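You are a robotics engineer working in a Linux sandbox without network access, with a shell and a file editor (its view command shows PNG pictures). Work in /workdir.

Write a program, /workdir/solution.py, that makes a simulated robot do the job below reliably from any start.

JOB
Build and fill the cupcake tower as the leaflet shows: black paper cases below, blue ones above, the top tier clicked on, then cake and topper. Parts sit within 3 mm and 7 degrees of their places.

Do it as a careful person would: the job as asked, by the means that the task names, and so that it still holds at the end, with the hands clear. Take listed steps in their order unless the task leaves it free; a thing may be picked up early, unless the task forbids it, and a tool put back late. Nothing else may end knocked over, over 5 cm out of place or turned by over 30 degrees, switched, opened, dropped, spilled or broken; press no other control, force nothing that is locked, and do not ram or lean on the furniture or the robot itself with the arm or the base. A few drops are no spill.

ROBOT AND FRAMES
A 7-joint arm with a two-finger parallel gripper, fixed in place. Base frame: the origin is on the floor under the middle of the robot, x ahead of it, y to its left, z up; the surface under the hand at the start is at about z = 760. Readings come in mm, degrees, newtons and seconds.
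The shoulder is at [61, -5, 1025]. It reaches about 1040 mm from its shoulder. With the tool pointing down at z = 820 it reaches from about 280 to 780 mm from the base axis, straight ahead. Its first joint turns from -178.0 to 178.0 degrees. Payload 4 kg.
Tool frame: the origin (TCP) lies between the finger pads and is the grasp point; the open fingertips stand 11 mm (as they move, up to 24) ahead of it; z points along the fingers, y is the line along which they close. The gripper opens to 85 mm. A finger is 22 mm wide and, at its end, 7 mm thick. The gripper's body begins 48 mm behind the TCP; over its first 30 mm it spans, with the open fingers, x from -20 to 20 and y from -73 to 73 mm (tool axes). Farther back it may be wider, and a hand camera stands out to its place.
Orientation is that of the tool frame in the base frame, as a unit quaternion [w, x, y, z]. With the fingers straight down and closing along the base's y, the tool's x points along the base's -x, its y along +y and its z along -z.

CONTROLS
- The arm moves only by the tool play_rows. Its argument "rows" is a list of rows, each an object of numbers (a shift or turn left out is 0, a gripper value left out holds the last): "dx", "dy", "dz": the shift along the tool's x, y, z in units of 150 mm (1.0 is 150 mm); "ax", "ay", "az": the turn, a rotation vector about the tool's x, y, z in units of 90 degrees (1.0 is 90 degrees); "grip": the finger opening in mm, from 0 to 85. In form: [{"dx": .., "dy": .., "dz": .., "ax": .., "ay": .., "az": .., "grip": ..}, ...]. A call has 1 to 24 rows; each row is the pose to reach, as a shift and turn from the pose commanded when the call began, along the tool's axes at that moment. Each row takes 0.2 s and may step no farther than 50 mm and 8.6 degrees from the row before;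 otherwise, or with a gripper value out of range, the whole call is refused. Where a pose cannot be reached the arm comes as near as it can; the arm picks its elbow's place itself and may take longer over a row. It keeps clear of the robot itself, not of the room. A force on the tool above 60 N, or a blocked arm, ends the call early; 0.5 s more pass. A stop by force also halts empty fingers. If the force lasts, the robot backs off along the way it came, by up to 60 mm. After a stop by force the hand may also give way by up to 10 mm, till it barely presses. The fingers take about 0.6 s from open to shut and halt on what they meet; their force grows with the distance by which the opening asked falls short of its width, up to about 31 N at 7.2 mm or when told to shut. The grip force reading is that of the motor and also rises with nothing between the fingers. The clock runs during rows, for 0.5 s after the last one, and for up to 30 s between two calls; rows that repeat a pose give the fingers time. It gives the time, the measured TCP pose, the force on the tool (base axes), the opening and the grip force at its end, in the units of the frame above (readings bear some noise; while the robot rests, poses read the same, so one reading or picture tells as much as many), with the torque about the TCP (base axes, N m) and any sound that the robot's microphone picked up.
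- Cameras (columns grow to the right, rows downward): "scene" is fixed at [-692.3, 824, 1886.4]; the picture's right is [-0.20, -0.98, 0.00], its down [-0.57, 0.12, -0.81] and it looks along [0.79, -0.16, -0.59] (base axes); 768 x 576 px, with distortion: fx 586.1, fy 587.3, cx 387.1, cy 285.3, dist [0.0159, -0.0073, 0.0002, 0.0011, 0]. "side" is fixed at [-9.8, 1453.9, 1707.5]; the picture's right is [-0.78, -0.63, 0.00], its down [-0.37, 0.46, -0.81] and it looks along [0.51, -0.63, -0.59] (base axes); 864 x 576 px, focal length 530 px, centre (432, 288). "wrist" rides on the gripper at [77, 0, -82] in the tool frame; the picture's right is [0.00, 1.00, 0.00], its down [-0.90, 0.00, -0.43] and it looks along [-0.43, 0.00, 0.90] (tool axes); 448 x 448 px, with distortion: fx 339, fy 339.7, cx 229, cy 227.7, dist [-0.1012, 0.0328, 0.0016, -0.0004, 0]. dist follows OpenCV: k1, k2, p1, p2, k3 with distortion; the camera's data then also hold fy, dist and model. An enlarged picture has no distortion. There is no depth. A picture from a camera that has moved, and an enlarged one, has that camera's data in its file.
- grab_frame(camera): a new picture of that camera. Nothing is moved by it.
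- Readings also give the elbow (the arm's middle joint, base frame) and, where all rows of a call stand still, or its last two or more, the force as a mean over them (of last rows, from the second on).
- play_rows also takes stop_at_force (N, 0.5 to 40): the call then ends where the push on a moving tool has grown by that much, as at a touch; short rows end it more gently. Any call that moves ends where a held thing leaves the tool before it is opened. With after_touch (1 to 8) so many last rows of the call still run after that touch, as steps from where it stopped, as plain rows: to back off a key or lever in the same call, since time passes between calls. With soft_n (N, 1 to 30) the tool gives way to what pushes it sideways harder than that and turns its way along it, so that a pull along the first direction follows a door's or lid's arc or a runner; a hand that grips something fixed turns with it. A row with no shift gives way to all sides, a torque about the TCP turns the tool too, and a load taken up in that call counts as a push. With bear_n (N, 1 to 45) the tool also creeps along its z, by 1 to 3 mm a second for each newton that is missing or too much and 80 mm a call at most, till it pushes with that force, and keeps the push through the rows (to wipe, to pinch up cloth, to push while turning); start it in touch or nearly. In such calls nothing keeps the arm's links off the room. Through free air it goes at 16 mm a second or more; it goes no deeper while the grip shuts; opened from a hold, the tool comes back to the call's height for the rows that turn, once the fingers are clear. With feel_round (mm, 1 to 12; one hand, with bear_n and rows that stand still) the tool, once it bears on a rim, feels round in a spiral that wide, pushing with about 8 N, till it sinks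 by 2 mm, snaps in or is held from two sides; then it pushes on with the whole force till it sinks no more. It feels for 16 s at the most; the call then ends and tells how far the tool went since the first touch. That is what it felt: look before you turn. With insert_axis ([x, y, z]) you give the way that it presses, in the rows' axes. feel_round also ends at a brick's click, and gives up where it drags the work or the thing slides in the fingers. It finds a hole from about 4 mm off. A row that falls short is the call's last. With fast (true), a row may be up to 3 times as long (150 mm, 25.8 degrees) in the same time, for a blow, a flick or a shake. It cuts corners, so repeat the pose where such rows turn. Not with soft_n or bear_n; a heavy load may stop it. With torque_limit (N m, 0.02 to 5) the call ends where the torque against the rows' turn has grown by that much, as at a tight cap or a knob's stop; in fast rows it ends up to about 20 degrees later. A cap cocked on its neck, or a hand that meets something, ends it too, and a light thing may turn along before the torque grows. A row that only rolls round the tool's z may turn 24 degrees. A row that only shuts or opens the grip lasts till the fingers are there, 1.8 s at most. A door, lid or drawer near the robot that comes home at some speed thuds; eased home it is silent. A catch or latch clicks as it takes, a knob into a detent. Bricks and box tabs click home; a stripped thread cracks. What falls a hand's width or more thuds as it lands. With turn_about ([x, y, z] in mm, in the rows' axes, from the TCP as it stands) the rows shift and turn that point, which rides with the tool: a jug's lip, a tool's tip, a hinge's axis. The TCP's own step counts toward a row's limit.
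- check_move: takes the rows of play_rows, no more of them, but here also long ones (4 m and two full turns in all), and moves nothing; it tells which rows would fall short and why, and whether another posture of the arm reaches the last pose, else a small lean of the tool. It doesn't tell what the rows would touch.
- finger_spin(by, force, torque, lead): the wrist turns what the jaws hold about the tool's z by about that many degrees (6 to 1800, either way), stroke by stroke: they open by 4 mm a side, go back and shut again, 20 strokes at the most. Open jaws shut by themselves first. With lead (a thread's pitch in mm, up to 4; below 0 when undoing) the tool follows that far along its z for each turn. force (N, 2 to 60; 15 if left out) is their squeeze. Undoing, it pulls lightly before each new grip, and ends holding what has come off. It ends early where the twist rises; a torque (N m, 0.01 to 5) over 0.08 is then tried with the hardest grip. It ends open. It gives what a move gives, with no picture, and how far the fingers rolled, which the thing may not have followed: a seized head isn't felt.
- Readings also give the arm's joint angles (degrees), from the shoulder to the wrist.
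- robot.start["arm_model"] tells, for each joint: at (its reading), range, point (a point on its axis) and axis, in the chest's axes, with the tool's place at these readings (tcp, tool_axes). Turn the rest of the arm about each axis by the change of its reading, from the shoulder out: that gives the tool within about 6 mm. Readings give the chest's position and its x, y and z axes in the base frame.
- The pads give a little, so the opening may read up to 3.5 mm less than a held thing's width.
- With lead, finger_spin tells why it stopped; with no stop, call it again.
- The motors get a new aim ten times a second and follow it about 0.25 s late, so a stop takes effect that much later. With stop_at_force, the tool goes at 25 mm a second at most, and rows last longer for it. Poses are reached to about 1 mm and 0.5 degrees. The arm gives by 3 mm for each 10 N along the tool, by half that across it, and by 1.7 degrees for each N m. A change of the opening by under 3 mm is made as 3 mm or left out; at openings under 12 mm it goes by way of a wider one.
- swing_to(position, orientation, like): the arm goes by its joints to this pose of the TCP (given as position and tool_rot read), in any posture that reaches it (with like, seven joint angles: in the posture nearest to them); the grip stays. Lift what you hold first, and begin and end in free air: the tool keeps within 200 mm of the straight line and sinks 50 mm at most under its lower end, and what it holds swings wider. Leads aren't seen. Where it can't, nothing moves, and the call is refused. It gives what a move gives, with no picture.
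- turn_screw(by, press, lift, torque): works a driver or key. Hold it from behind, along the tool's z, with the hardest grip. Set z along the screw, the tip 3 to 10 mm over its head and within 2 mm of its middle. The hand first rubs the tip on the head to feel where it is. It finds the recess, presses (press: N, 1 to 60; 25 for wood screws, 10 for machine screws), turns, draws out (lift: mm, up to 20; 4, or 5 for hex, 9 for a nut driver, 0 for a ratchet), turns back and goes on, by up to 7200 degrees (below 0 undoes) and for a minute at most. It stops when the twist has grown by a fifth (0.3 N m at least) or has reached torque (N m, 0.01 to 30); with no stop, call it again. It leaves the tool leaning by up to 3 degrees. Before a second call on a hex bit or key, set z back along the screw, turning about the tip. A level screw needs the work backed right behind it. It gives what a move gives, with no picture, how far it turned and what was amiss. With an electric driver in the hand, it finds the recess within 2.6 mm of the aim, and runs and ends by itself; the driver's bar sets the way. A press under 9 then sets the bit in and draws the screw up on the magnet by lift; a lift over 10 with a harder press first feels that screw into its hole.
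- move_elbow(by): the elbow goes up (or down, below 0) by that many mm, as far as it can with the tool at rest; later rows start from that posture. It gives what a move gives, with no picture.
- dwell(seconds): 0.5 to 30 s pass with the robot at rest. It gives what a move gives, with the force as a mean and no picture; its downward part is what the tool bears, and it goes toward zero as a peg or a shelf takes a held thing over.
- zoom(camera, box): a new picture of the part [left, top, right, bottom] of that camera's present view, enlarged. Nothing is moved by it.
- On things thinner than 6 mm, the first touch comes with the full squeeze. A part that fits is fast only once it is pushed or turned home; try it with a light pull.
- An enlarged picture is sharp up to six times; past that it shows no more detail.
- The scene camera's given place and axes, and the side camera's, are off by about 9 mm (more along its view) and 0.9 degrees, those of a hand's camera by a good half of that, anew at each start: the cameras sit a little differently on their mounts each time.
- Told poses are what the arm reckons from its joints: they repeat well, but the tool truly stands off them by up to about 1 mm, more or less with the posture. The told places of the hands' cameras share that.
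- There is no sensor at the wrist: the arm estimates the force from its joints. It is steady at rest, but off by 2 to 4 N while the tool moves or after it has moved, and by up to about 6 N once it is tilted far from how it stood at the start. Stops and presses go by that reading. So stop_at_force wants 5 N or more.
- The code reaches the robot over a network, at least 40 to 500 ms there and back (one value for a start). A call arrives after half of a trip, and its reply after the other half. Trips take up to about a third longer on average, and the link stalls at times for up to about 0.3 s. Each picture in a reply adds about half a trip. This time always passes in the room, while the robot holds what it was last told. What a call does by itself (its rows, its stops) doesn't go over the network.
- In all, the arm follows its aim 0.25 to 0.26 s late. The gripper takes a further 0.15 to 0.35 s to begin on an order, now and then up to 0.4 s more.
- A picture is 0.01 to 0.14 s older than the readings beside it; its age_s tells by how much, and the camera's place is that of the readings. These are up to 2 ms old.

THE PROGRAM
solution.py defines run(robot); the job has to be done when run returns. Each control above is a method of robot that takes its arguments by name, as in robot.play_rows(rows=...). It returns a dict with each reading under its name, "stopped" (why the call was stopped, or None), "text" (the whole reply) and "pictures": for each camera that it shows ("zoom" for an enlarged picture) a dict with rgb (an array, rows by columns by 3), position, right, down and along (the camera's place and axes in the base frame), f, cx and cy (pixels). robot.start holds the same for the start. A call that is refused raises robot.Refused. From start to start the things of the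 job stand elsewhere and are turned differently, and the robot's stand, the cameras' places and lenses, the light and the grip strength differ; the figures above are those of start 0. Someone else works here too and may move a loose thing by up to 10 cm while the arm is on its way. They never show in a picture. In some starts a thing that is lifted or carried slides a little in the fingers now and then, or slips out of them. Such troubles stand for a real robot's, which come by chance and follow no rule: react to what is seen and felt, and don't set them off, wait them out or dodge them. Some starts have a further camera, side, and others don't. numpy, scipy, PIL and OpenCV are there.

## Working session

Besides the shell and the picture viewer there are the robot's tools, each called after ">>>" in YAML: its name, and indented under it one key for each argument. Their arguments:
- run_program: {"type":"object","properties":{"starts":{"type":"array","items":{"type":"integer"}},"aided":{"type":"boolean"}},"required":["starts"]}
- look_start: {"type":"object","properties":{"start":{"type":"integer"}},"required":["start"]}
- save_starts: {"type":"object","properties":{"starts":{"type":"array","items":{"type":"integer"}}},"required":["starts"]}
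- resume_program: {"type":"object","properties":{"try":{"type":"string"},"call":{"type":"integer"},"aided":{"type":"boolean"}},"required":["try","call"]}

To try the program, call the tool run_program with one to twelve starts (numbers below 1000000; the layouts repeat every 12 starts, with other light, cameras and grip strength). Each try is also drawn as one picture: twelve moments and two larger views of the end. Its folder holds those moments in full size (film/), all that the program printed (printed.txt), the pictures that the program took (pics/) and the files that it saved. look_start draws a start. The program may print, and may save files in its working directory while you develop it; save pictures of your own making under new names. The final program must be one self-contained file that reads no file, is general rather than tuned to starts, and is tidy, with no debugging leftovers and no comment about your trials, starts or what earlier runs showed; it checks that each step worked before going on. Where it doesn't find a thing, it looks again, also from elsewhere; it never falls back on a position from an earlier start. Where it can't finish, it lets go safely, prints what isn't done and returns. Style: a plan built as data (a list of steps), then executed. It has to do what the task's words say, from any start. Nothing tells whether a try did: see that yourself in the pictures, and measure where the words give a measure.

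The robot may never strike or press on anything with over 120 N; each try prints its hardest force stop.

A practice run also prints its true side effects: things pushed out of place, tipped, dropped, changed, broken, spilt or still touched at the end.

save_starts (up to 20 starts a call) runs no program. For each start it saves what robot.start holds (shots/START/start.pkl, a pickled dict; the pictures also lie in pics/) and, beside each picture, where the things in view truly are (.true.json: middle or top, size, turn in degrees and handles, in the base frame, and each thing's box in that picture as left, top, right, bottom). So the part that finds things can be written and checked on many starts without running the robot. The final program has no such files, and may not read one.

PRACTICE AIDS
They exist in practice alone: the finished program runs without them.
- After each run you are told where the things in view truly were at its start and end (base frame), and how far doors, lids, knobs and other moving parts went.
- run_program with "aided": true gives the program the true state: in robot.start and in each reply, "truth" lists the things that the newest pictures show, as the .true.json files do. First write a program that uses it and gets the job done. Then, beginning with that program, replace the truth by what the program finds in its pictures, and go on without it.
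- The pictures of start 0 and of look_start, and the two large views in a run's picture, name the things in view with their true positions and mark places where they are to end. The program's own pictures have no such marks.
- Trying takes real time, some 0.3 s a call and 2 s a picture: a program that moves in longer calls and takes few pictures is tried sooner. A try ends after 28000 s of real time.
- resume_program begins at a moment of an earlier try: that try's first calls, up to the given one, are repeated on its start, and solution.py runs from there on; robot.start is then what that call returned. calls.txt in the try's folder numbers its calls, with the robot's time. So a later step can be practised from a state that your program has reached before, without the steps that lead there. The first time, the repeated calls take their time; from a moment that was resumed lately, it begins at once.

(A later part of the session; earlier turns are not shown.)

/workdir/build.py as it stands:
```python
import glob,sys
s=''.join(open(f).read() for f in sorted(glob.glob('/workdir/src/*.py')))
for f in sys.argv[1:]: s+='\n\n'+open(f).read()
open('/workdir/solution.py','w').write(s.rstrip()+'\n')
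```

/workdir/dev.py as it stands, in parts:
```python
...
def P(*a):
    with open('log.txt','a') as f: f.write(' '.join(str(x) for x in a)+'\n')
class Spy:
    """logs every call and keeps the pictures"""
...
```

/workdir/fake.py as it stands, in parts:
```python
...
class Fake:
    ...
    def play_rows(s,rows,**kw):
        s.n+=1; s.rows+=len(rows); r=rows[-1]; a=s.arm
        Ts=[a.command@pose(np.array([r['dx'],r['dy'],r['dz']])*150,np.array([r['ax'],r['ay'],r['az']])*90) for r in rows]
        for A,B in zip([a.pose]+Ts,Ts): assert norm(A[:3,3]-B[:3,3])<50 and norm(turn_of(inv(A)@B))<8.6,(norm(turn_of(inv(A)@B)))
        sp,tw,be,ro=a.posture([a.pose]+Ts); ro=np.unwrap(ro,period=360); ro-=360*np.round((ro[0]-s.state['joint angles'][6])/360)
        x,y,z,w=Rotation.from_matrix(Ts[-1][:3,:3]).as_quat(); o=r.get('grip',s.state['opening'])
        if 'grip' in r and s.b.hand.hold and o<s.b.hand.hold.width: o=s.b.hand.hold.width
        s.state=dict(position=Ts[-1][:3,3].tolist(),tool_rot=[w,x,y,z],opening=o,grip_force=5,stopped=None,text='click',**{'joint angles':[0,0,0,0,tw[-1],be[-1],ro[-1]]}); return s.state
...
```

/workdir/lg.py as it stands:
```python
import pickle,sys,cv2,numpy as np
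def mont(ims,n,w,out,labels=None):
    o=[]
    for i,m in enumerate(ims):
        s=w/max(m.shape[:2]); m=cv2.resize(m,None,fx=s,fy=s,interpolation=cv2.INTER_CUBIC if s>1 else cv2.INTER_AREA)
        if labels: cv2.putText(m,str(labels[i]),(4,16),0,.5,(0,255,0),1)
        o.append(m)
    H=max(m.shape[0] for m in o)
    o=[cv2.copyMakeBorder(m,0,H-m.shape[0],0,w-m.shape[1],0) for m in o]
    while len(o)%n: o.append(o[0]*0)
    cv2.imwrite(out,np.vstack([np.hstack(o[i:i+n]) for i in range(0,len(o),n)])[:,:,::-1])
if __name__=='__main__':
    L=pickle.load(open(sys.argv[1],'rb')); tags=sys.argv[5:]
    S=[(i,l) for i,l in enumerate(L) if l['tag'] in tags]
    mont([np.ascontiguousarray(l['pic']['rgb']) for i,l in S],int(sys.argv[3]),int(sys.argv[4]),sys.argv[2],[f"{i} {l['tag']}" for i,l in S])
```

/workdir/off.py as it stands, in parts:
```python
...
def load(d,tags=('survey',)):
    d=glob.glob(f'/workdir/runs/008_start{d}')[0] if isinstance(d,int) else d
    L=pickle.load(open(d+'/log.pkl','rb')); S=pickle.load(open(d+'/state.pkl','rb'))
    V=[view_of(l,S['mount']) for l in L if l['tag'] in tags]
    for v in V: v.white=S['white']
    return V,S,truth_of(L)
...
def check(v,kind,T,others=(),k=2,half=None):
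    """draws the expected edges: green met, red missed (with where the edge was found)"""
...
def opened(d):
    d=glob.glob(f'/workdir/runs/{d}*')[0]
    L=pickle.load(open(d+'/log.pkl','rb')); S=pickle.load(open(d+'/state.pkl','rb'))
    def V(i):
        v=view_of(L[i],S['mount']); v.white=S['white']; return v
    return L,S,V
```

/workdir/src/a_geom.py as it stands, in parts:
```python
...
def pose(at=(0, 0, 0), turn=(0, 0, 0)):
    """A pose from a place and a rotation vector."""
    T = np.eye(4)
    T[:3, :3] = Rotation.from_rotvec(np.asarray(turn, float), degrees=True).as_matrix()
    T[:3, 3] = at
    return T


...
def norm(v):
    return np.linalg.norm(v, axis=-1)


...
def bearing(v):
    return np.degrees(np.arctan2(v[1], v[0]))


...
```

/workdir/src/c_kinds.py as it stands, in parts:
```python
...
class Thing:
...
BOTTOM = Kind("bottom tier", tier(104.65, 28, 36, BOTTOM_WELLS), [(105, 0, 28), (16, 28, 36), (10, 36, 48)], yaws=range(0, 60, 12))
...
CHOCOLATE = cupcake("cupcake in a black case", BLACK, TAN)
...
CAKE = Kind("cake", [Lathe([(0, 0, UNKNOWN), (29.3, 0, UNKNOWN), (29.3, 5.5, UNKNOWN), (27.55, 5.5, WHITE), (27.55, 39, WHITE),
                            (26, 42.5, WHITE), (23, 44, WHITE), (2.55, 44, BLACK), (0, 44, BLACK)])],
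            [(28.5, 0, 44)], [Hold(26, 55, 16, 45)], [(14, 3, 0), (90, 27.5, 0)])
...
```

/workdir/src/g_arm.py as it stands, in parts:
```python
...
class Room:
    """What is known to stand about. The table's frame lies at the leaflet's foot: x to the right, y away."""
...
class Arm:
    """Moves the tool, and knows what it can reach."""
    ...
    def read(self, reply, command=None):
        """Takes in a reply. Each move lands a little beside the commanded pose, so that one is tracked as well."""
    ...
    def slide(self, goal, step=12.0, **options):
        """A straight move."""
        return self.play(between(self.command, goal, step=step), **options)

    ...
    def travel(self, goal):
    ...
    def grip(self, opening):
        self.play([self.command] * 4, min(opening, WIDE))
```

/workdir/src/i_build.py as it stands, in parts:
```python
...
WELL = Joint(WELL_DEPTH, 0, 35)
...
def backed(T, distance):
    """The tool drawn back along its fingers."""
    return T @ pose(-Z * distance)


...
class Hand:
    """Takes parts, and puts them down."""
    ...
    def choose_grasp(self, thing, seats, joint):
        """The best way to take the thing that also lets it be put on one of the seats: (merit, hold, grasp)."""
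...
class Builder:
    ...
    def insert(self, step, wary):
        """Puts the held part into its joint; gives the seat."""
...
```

>>> run_program:
  starts: [12]
  aided: true

```text
start 12: the program ran to its end; ended at 855 s after 560 calls; force stops 0; side effects: tower cupcake9 broken; picture: runs/020_start12/film.png
truly, at the start (base frame, mm): bottom tier middle [424.0, 473.0, 784.0], turned -43.0 degrees; mini chocolate cupcake middle [163.0, 811.0, 793.0], turned -79.0 degrees; mini chocolate cupcake middle [272.0, 705.0, 793.0], turned -42.0 degrees; mini chocolate cupcake middle [119.0, 661.0, 793.0], turned -17.0 degrees; mini chocolate cupcake middle [297.0, 603.0, 793.0], turned 36.0 degrees; mini chocolate cupcake middle [26.0, 704.0, 793.0], turned 47.0 degrees; mini chocolate cupcake middle [166.0, 596.0, 793.0], turned -34.0 degrees; mini vanilla cupcake middle [217.0, 758.0, 793.0], turned -67.0 degrees; mini vanilla cupcake middle [110.0, 756.0, 793.0], turned -30.0 degrees; mini vanilla cupcake middle [219.0, 650.0, 793.0], turned -63.0 degrees; mini vanilla cupcake middle [196.0, 523.0, 793.0], turned 65.0 degrees; red banded pillar middle [537.0, 206.0, 806.0], turned 37.0 degrees; blue banded pillar middle [409.0, 278.0, 795.0], turned 32.0 degrees; middle tier middle [605.0, 307.0, 787.0], turned -46.0 degrees; little iced cake middle [583.0, 139.0, 791.0], turned 9.0 degrees; life ring topper middle [654.0, 94.0, 804.0], turned -46.0 degrees
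truly, at the end (base frame, mm): bottom tier middle [424.0, 473.0, 784.0], turned -43.0 degrees; mini chocolate cupcake middle [163.0, 811.0, 793.0], turned -79.0 degrees; mini chocolate cupcake middle [272.0, 705.0, 793.0], turned -42.0 degrees; mini chocolate cupcake middle [118.0, 662.0, 793.0], turned -17.0 degrees; mini chocolate cupcake middle [297.0, 603.0, 793.0], turned 37.0 degrees; mini chocolate cupcake middle [25.0, 704.0, 793.0], turned 46.0 degrees; mini chocolate cupcake middle [166.0, 597.0, 793.0], turned -33.0 degrees; mini vanilla cupcake middle [217.0, 758.0, 793.0], turned -67.0 degrees; mini vanilla cupcake middle [110.0, 756.0, 793.0], turned -30.0 degrees; mini vanilla cupcake middle [218.0, 650.0, 793.0], turned -64.0 degrees; mini vanilla cupcake middle [216.0, 529.0, 790.0], turned -93.0 degrees; red banded pillar middle [537.0, 206.0, 806.0], turned 37.0 degrees; blue banded pillar middle [409.0, 278.0, 795.0], turned 32.0 degrees; middle tier middle [605.0, 307.0, 787.0], turned -46.0 degrees; little iced cake middle [586.0, 137.0, 791.0], turned 66.0 degrees; life ring topper middle [653.0, 95.0, 804.0], turned -46.0 degrees
```

```bash
cd /workdir; grep '^G' runs/020*/log.txt | cut -c3- 
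```

```text
[583. 139.] [53] 53.5/0.7 z-12 t0 | 53.5/0.6 z-12 t0 | 54.1/0.0 z-2 t0 | 53.1/0.9 z-9 t0 | 53.5/0.8 z-12 t0
[582. 140.] [52] 52.5/1.5! 52.1/1.2 z-1 t0 | 52.5/0.8 z-1 t0 | 53.1/2.6! 52.5/0.1 z-7 t0 | 53.1/0.1! 53.5/1.2 z-12 t0 | 52.5/1.5 z-2 t1
[582. 140.] [53, 50] 53.1/0.8 52.5/8.5! 50.5/1.0 | 50.2/1.7 | 50.8/1.3 | 50.5/1.5 | 50.2/1.5 | 53.5/0.8 50.5/2.1! 50.5/1.1 | 50.5/1.8 | 50.5/1.8
[584. 139.] [54] 54.1/0.1 z-12 t0 | 54.1/0.1 z-12 t0
[586. 137.] [54.5] 55.1/0.0 z-12 t0 | 55.1/0.0 z-12 t0
[197. 523.] [43] 43.2/0.1 z-1 t0 | 43.6/0.2 z1 t0 | 43.6/0.5 z0 t1
[203. 537.] [43.5] 43.6/0.0 z-2 t0 | 43.9/0.3 z-18 t0 | 49.2/0.8 z-16 t0
[210. 532.] [44] 43.9/0.0 z-15 t0 | 43.9/0.0 z-15 t0 | 43.9/0.1 z-15 t0
[215. 529.] [44.5] 44.6/0.0 z-15 t0 | 44.6/0.1 z-15 t0
[217. 529.] [45] 45.2/0.0 z-15 t0 | 45.2/0.1 z-15 t0
[166. 596.] [43, 40] 41.2/1.3 | 40.9/1.4 | 43.6/0.3 48.8/1.7! 40.9/1.3 | 40.9/1.6 | 41.2/1.6 | 40.9/1.1 | 40.9/1.4 | 40.3/0.7 | 40.9/0.9 | 43.6/0.0 42.2/2.1! 40.3/0.8 | 40.3/0.8 | 40.3/0.0 | 40.9/0.9 | 43.6/0.1 41.2/3.2! 40.3/0.7 | 40.3/0.2 | 40.9/0.0
[119. 661.] [43, 39, 36] 38.0/3.8 | 38.0/3.7 | 38.0/3.7 | 38.0/3.6 | 38.0/3.9 | 37.6/3.6 | 37.6/3.5 | 37.6/4.0 | 37.6/4.4 | 37.6/3.7 | 37.6/4.3 | 37.6/3.8
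[297. 603.] [42.5] 43.2/0.8 | 43.2/0.2 | 43.2/0.2 | 42.2/0.3 | 42.9/0.1 | 42.9/0.0 | 42.9/0.0 | 42.9/0.8 | 43.2/0.3 | 43.2/0.7 | 41.2/1.4 | 43.2/0.2 | 43.2/0.5 | 41.2/1.4 | 43.2/0.8 | 43.2/0.5
[219. 650.] [46.5, 42] 42.2/0.9 | 46.5/0.0 42.2/0.5! 42.2/0.2 | 42.2/0.9 | 46.5/0.0 42.2/0.1! 42.9/0.8 | 40.9/1.2 | 46.5/0.0 42.2/0.0! 42.9/0.3 | 41.9/0.8 | 42.2/1.1 | 42.2/0.6 | 42.2/0.3 | 40.9/1.4 | 46.5/0.2 47.2/2.9! 42.2/0.4 | 42.2/1.1 | 46.5/0.1 43.9/2.0! 41.9/0.3
[ 26. 704.] [43.5, 40.4] 40.9/1.5 | 41.2/1.0 | 40.9/1.5 | 41.2/1.6 | 43.9/0.1 41.9/0.0! 40.9/1.2 | 43.9/0.0 40.9/0.4! 40.9/1.0 | 41.2/0.8 | 43.9/0.0 39.9/7.8 40.9/1.3 | 41.2/0.8 | 43.9/0.1 40.9/0.0! 41.2/0.4 | 43.9/0.1 40.9/0.0! 41.2/0.4 | 40.3/0.7 | 40.9/0.4 | 41.2/0.7
```

```bash
cd /workdir
cat > exp9.py <<'E'
def run(robot):
    R=robot; robot=Spy(robot); room=Room(); arm=Arm(robot,room); hand=Hand(arm,None,room)
    def rd(): return '%.1f/%.1f%s'%(arm.reply['opening'],arm.reply['grip_force'],'!' if arm.reply['stopped'] else '')
    cups=sorted([t for t in robot.truth if 'cupcake' in t['name']],key=lambda t:norm(np.array(t['centre'][:2])))
    room.things=[Thing(CHOCOLATE,pose([*t['centre'][:2],769])) for t in cups]
    cake=[t for t in robot.truth if 'iced' in t['name']][0]; room.things.insert(0,Thing(CAKE,pose([*cake['centre'][:2],769])))
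    for thing,seq in zip(room.things,PL):
        _,hold,grasp=hand.choose_grasp(thing,[thing.pose],WELL); goal=thing.pose@grasp
        arm.travel(backed(goal,100)); arm.grip(hold.width+15); arm.slide(goal); out=[]; ends=[]
        for k in range(12):
            o=[]
            for g in seq:
                if isinstance(g,list):
                    r=robot.play_rows(rows=[{'grip':x} for x in g]); arm.read(r)
                else: arm.grip(g)
                o.append(rd())
            arm.read(robot.dwell(seconds=.5)); o.append(rd()); ends.append('%.1f'%arm.reply['grip_force'])
            arm.grip(hold.width+15)
            if any('!' in x or float(x.split('/')[1].rstrip('!'))>7 for x in o): out.append('%d: '%k+' '.join(o))
        P('G',seq,*ends,'EV',' | '.join(out))
        arm.slide(backed(goal,100))
PL=[[53.5,49.5,46],[43,39,36],[43,39,36],[43,36],[43,36],[43,38.5],[43,38.5],[[43,39,36,36,36]],[[43,39,36,36,36]]]
E
python3 build.py dev.py exp9.py
```

```text
(no output)
```

>>> run_program:
  starts: [24,0]
  aided: true

```text
start 24: the program ran to its end; ended at 993 s after 481 calls; force stops 0; side effects: tower cupcake1 broken; tower cupcake2 broken; tower cupcake3 broken; tower cupcake4 broken; tower cupcake5 broken; tower cupcake7 broken; picture: runs/021_start24/film.png
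truly, at the start (base frame, mm): bottom tier middle [424.0, 473.0, 784.0], turned -43.0 degrees; mini chocolate cupcake middle [163.0, 811.0, 793.0], turned -79.0 degrees; mini chocolate cupcake middle [272.0, 705.0, 793.0], turned -42.0 degrees; mini chocolate cupcake middle [119.0, 661.0, 793.0], turned -17.0 degrees; mini chocolate cupcake middle [297.0, 603.0, 793.0], turned 36.0 degrees; mini chocolate cupcake middle [26.0, 704.0, 793.0], turned 47.0 degrees; mini chocolate cupcake middle [166.0, 596.0, 793.0], turned -34.0 degrees; mini vanilla cupcake middle [217.0, 758.0, 793.0], turned -67.0 degrees; mini vanilla cupcake middle [110.0, 756.0, 793.0], turned -30.0 degrees; mini vanilla cupcake middle [219.0, 650.0, 793.0], turned -63.0 degrees; mini vanilla cupcake middle [196.0, 523.0, 793.0], turned 65.0 degrees; red banded pillar middle [537.0, 206.0, 806.0], turned 37.0 degrees; blue banded pillar middle [409.0, 278.0, 795.0], turned 32.0 degrees; middle tier middle [605.0, 307.0, 787.0], turned -46.0 degrees; little iced cake middle [583.0, 139.0, 791.0], turned 9.0 degrees; life ring topper middle [654.0, 94.0, 804.0], turned -46.0 degrees
truly, at the end (base frame, mm): bottom tier middle [424.0, 473.0, 784.0], turned -43.0 degrees; mini chocolate cupcake middle [163.0, 811.0, 793.0], turned -79.0 degrees; mini chocolate cupcake middle [272.0, 706.0, 793.0], turned -42.0 degrees; mini chocolate cupcake middle [118.0, 660.0, 793.0], turned -18.0 degrees; mini chocolate cupcake middle [297.0, 603.0, 793.0], turned 37.0 degrees; mini chocolate cupcake middle [25.0, 704.0, 793.0], turned 46.0 degrees; mini chocolate cupcake middle [166.0, 596.0, 793.0], turned -33.0 degrees; mini vanilla cupcake middle [217.0, 758.0, 793.0], turned -67.0 degrees; mini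 vanilla cupcake middle [110.0, 757.0, 793.0], turned -31.0 degrees; mini vanilla cupcake middle [218.0, 649.0, 793.0], turned -64.0 degrees; mini vanilla cupcake middle [195.0, 524.0, 793.0], turned 66.0 degrees; red banded pillar middle [537.0, 206.0, 806.0], turned 37.0 degrees; blue banded pillar middle [409.0, 278.0, 795.0], turned 32.0 degrees; middle tier middle [605.0, 307.0, 787.0], turned -46.0 degrees; little iced cake middle [583.0, 139.0, 791.0], turned 3.0 degrees; life ring topper middle [653.0, 95.0, 804.0], turned -46.0 degrees

start 0: the program ran to its end; ended at 845 s after 480 calls; force stops 0; side effects: tower cupcake1 broken; tower cupcake2 broken; tower cupcake3 broken; tower cupcake5 broken; tower cupcake7 broken; tower cupcake9 broken; picture: runs/021_start0/film.png
truly, at the start (base frame, mm): bottom tier middle [424.0, 473.0, 784.0], turned -43.0 degrees; mini chocolate cupcake middle [163.0, 811.0, 793.0], turned -79.0 degrees; mini chocolate cupcake middle [272.0, 705.0, 793.0], turned -42.0 degrees; mini chocolate cupcake middle [119.0, 661.0, 793.0], turned -17.0 degrees; mini chocolate cupcake middle [297.0, 603.0, 793.0], turned 36.0 degrees; mini chocolate cupcake middle [26.0, 704.0, 793.0], turned 47.0 degrees; mini chocolate cupcake middle [166.0, 596.0, 793.0], turned -34.0 degrees; mini vanilla cupcake middle [217.0, 758.0, 793.0], turned -67.0 degrees; mini vanilla cupcake middle [110.0, 756.0, 793.0], turned -30.0 degrees; mini vanilla cupcake middle [219.0, 650.0, 793.0], turned -63.0 degrees; mini vanilla cupcake middle [196.0, 523.0, 793.0], turned 65.0 degrees; red banded pillar middle [537.0, 206.0, 806.0], turned 37.0 degrees; blue banded pillar middle [409.0, 278.0, 795.0], turned 32.0 degrees;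 middle tier middle [605.0, 307.0, 787.0], turned -46.0 degrees; little iced cake middle [583.0, 139.0, 791.0], turned 9.0 degrees; life ring topper middle [654.0, 94.0, 804.0], turned -46.0 degrees
truly, at the end (base frame, mm): bottom tier middle [424.0, 473.0, 784.0], turned -43.0 degrees; mini chocolate cupcake middle [163.0, 811.0, 793.0], turned -79.0 degrees; mini chocolate cupcake middle [272.0, 706.0, 793.0], turned -42.0 degrees; mini chocolate cupcake middle [118.0, 660.0, 793.0], turned -17.0 degrees; mini chocolate cupcake middle [297.0, 603.0, 793.0], turned 37.0 degrees; mini chocolate cupcake middle [25.0, 705.0, 793.0], turned 46.0 degrees; mini chocolate cupcake middle [165.0, 596.0, 793.0], turned -34.0 degrees; mini vanilla cupcake middle [217.0, 758.0, 793.0], turned -67.0 degrees; mini vanilla cupcake middle [110.0, 758.0, 793.0], turned -31.0 degrees; mini vanilla cupcake middle [218.0, 650.0, 793.0], turned -64.0 degrees; mini vanilla cupcake middle [195.0, 524.0, 793.0], turned 66.0 degrees; red banded pillar middle [537.0, 206.0, 806.0], turned 37.0 degrees; blue banded pillar middle [409.0, 278.0, 795.0], turned 32.0 degrees; middle tier middle [605.0, 307.0, 787.0], turned -46.0 degrees; little iced cake middle [584.0, 139.0, 791.0], turned 4.0 degrees; life ring topper middle [653.0, 95.0, 804.0], turned -46.0 degrees
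```

```bash
cd /workdir; grep -h '^G' runs/021*/log.txt | cut -c3- 
```

```text
[53.5, 49.5, 46] 4.4 3.7 0.9 2.0 1.9 2.6 2.5 1.7 2.2 1.7 1.6 2.4 EV 1: 54.1/0.4 50.6/1.1! 46.4/3.5 46.7/3.7 | 2: 53.1/0.0 59.2/0.0! 46.7/1.6! 46.4/0.9
[43, 39, 36] 4.0 4.2 4.4 4.5 3.6 4.6 2.9 3.0 2.7 2.7 2.3 1.8 EV 6: 43.5/0.3 40.0/0.4! 36.5/3.1 36.5/2.9 | 10: 43.2/0.1 39.0/0.1! 36.8/1.8 36.8/2.3
[43, 39, 36] 0.6 0.6 1.3 1.5 1.4 1.8 1.2 1.9 1.2 1.5 1.0 1.5 EV 0: 43.2/0.5 39.7/2.2 36.8/0.0! 36.8/0.6
[43, 36] 0.6 2.1 1.6 21.1 1.2 1.5 0.9 1.1 0.6 0.8 1.0 1.9 EV 0: 43.2/0.0 36.8/1.7! 36.8/0.6 | 3: 43.2/0.0 38.1/3.9! 33.9/21.1 | 4: 43.5/0.0 36.8/1.3! 36.8/1.2 | 5: 43.2/0.0 44.2/1.9! 35.8/1.5 | 8: 43.2/0.1 36.8/0.8! 36.8/0.6
[43, 36] 5.6 0.8 1.6 1.0 1.0 1.5 1.3 1.3 1.6 0.9 1.7 1.3 EV 1: 43.5/0.4 37.1/1.0! 37.1/0.8 | 3: 43.2/0.1 36.5/0.4! 36.8/1.0 | 4: 43.2/0.0 36.8/1.5! 36.8/1.0
[43, 38.5] 2.7 2.5 2.6 2.3 2.7 2.8 2.4 2.4 2.1 0.8 0.7 1.9 EV 9: 43.2/0.3 39.0/1.2! 39.0/0.8
[43, 38.5] 2.9 2.9 2.6 3.0 2.9 2.7 2.6 2.5 3.1 1.9 1.3 1.2 EV 9: 43.5/0.2 41.9/5.7! 39.0/1.9 | 10: 42.9/0.3 39.0/2.0! 39.0/1.3 | 11: 42.9/0.1 40.3/5.4! 38.7/1.2
[[43, 39, 36, 36, 36]] 1.3 2.1 2.1 2.4 2.6 2.4 1.8 2.4 2.4 2.1 1.8 2.9 EV 0: 38.4/5.2! 37.1/1.3
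[[43, 39, 36, 36, 36]] 1.1 2.3 2.6 1.6 0.9 1.4 2.0 1.5 1.4 1.0 0.8 0.5 EV 0: 39.7/0.1! 36.8/1.1 | 4: 36.8/1.5! 36.8/0.9 | 8: 36.5/1.6! 36.5/1.4 | 11: 36.8/0.4! 36.8/0.5
[53.5, 49.5, 46] 4.6 3.7 3.8 4.4 1.8 2.1 1.9 2.6 1.5 2.3 2.5 2.2 EV 3: 54.4/0.8 49.9/1.6! 46.1/4.0 46.1/4.4 | 4: 54.1/0.0 50.9/0.1! 46.4/1.5! 46.4/1.8
[43, 39, 36] 4.1 3.6 4.3 3.8 3.7 3.8 4.7 2.8 1.8 2.3 2.4 2.0 EV 7: 43.5/0.2 39.7/0.3! 36.5/3.0 36.5/2.8 | 9: 43.5/0.1 38.7/0.3! 36.5/2.3 35.8/2.3
[43, 39, 36] 2.4 2.1 2.8 2.7 2.4 2.4 2.6 2.3 2.6 1.8 2.3 2.9 EV 0: 43.5/0.1 40.0/0.4! 37.1/2.3 36.8/2.4 | 1: 43.2/0.1 39.7/0.6! 36.8/2.8 36.8/2.1 | 2: 43.2/0.1 45.4/2.7! 36.8/1.9 36.8/2.8
[43, 36] 0.9 1.1 1.6 1.1 1.0 0.7 0.2 1.0 1.0 1.0 1.8 0.5 EV 0: 43.2/0.3 36.5/0.8! 36.5/0.9 | 1: 43.2/0.1 36.8/0.7! 36.5/1.1 | 2: 43.2/0.1 46.1/0.1! 36.5/1.6 | 3: 43.2/0.1 46.1/0.1! 36.5/1.1 | 5: 43.5/0.0 37.8/2.1! 36.5/0.7 | 6: 43.2/0.0 36.5/0.4! 36.5/0.2 | 7: 43.2/0.1 41.3/2.9! 36.5/1.0 | 8: 43.2/0.0 39.7/2.6! 36.5/1.0
[43, 36] 0.9 1.0 1.5 1.3 0.8 0.7 1.2 1.1 0.8 1.0 0.9 0.6 EV 0: 43.5/0.8 37.1/0.7! 37.1/0.9 | 3: 43.2/0.0 36.5/1.2! 36.5/1.3 | 5: 43.5/0.1 37.1/1.0! 37.1/0.7 | 11: 43.5/0.1 37.1/0.2! 37.1/0.6
[43, 38.5] 1.0 1.5 1.0 0.7 1.8 1.1 1.5 0.8 1.0 1.1 0.9 0.8 EV 0: 43.2/0.1 38.7/1.1! 38.7/1.0 | 2: 42.9/0.1 40.3/1.4! 48.0/1.0 | 3: 42.9/0.0 39.0/0.8! 39.0/0.7 | 8: 42.9/0.0 39.0/0.6! 39.0/1.0 | 10: 42.9/0.1 36.5/20.7! 39.0/0.9 | 11: 42.9/0.1 39.0/0.6! 39.0/0.8
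[43, 38.5] 1.3 0.6 0.7 1.0 0.9 1.1 0.8 0.9 0.7 0.9 0.4 1.5 EV 0: 43.2/0.3 39.0/0.9! 39.0/1.3 | 1: 42.9/0.0 40.0/0.9! 39.0/0.6 | 2: 43.2/0.1 39.0/0.7! 39.0/0.7 | 3: 42.9/0.1 40.3/4.5! 38.7/1.0 | 5: 42.9/0.0 39.7/0.2! 39.7/1.1 | 8: 42.9/0.1 47.4/2.1! 39.0/0.7 | 9: 43.2/0.2 45.1/2.3! 39.0/0.9 | 10: 42.9/0.1 39.0/0.5! 39.0/0.4 | 11: 42.9/0.0 45.1/2.6! 38.7/1.5
[[43, 39, 36, 36, 36]] 4.4 4.4 0.6 1.9 1.3 1.0 1.3 1.9 1.6 1.6 0.6 2.2 EV 2: 36.8/1.0! 37.1/0.6 | 4: 36.8/1.2! 36.8/1.3 | 6: 45.4/1.3! 36.8/1.3 | 7: 38.4/5.4! 36.5/1.9 | 10: 36.8/1.2! 37.1/0.6
[[43, 39, 36, 36, 36]] 0.7 1.0 1.5 0.3 0.9 1.1 1.0 0.8 0.6 1.1 0.7 0.7 EV 0: 36.8/0.6! 36.8/0.7 | 3: 36.8/0.4! 37.1/0.3 | 6: 36.8/6.5! 36.8/1.0 | 8: 36.8/0.3! 36.8/0.6
```

```bash
cd /workdir
cat > o18.py <<'E'
from off import *
L,S,V=opened('013')
tier=Thing(BOTTOM,S['things'][0][1]); print(tier.pose[:3,3],bearing(tier.pose[:3,0]))
T=pose([351.2,449.8,tier.pose[2,3]+23])
ims=[check(V(i),CHOCOLATE,T,[tier]) for i in (49,50,51,52,53)]
T2=pose([480.3,421.3,tier.pose[2,3]+23])
ims+=[check(V(i),CHOCOLATE,T2,[tier]) for i in (25,26)]
mont(ims,4,400,'v/a.png')
E
python3 o18.py
```

```text
[424.1954562  472.41872661 760.20657009] -42.22536164474925
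```

View /workdir/v/a.png

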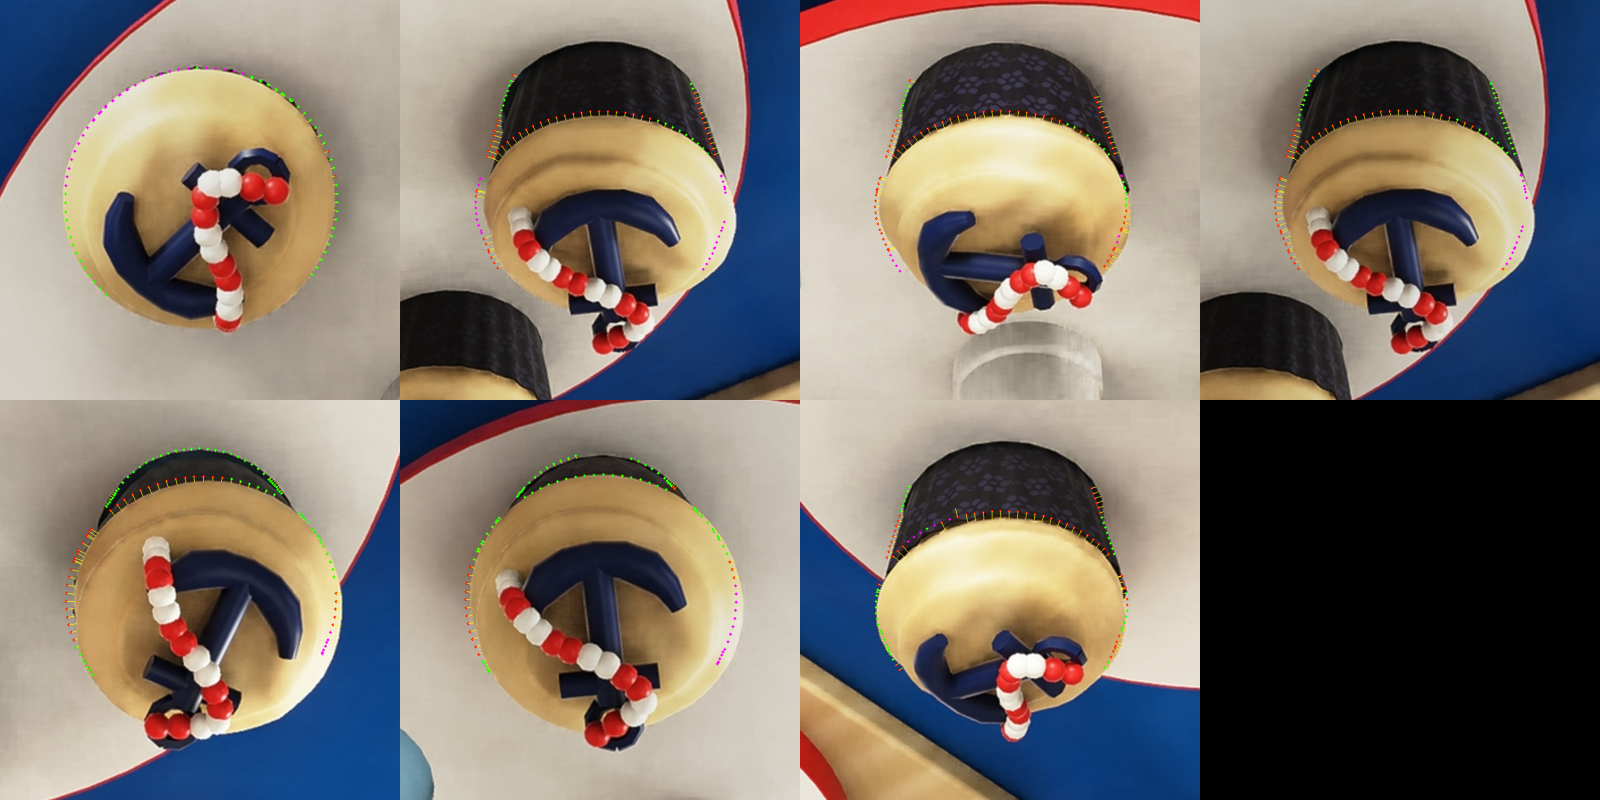

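```bash
cd /workdir; python3 - <<'E'
from off import *
ims=[];lab=[]
for run in ('013','011','010'):
    L,S,V=opened(run) if run=='013' else (pickle.load(open(glob.glob(f'runs/{run}*')[0]+'/log.pkl','rb')),None,None)
    print(run,[(i,l['tag']) for i,l in enumerate(L) if l['tag'] not in('cal','survey','recover')] if run!='013' else '')
L,S,V=opened('013')
idx=[26,32,38,44,50,51,22,28,34,40,46,45]
mont([np.ascontiguousarray(L[i]['pic']['rgb']) for i in idx],4,400,'v/a.png',idx)
E
```

```text
013 
011 [(0, ''), (1, ''), (2, ''), (3, ''), (4, ''), (5, ''), (6, ''), (15, 'hover'), (16, 'load'), (17, 'base'), (18, 'after'), (19, 'hover'), (20, 'load'), (21, 'base'), (22, 'after'), (23, 'hover'), (24, 'load'), (25, 'base'), (26, 'after'), (27, 'hover'), (28, 'load'), (29, 'base'), (30, 'after'), (31, 'hover'), (32, 'load'), (33, 'base'), (34, 'after'), (35, 'hover'), (36, 'load'), (37, 'base'), (38, 'after'), (39, 'hover'), (40, 'hover'), (41, 'load'), (42, 'base'), (43, 'after'), (44, 'hover'), (45, 'load'), (46, 'base'), (47, 'after'), (48, 'hover'), (49, 'load'), (50, 'base'), (51, 'after'), (52, 'hover')]
010 [(0, ''), (1, ''), (2, ''), (3, ''), (4, ''), (5, ''), (6, ''), (15, 'hover'), (16, 'load'), (17, 'base'), (18, 'after'), (19, 'hover'), (20, 'load'), (21, 'base'), (22, 'after'), (23, 'hover')]
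```

View /workdir/v/a.png

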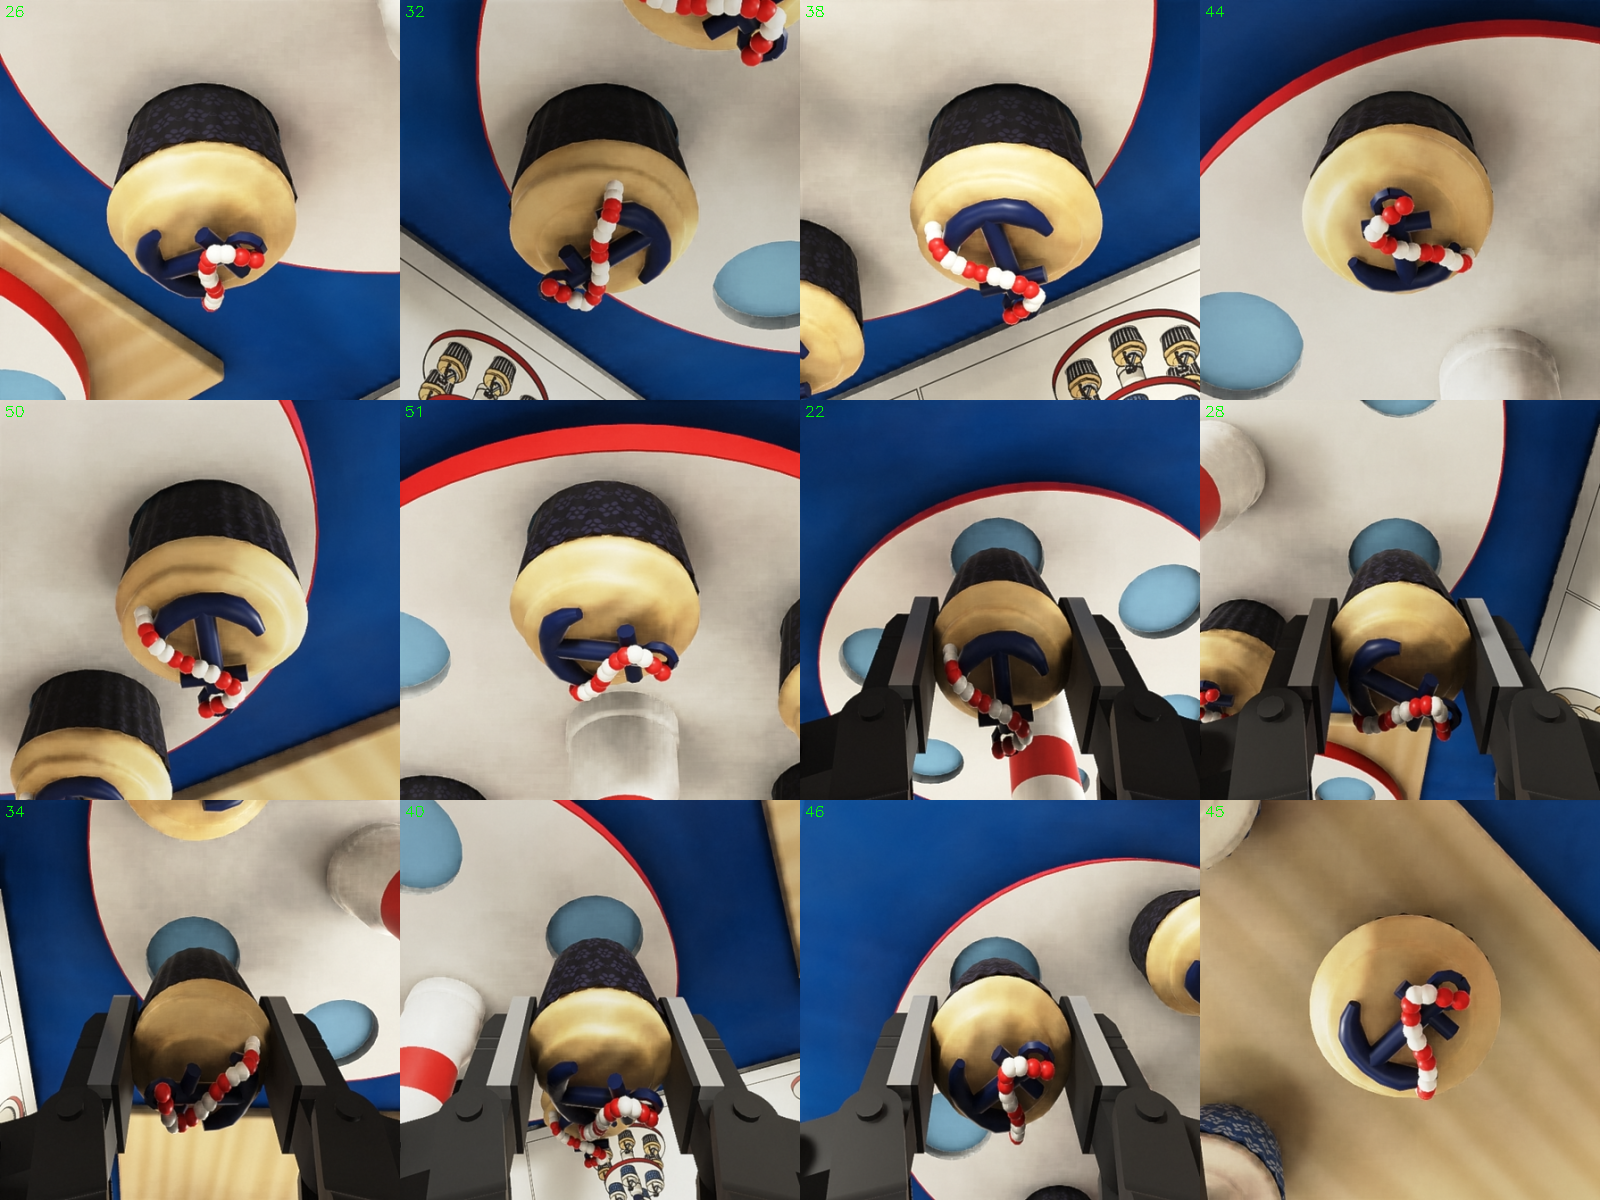

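```bash
cd /workdir; ls v | head -50; ls pics; ls runs/00[1-5]*/
```

```text
1.txt
2.txt
a.png
all_scene.png
all_wrist.png
b.png
t1.png
t2.png
t3.png
t4.png
t5.png
t6.png
runs/002_start0/:
calls.txt
film
film.png
pics
printed.txt
solution.py

runs/003_start0/:
calls.txt
film
film.png
pics
printed.txt
solution.py

runs/004_start0/:
calls.txt
film
film.png
log.pkl
log.txt
pics
printed.txt
solution.py

runs/005_start11/:
calls.txt
film
film.png
log.pkl
log.txt
pics
printed.txt
solution.py

runs/005_start8/:
calls.txt
film
film.png
log.pkl
log.txt
pics
printed.txt
solution.py
```

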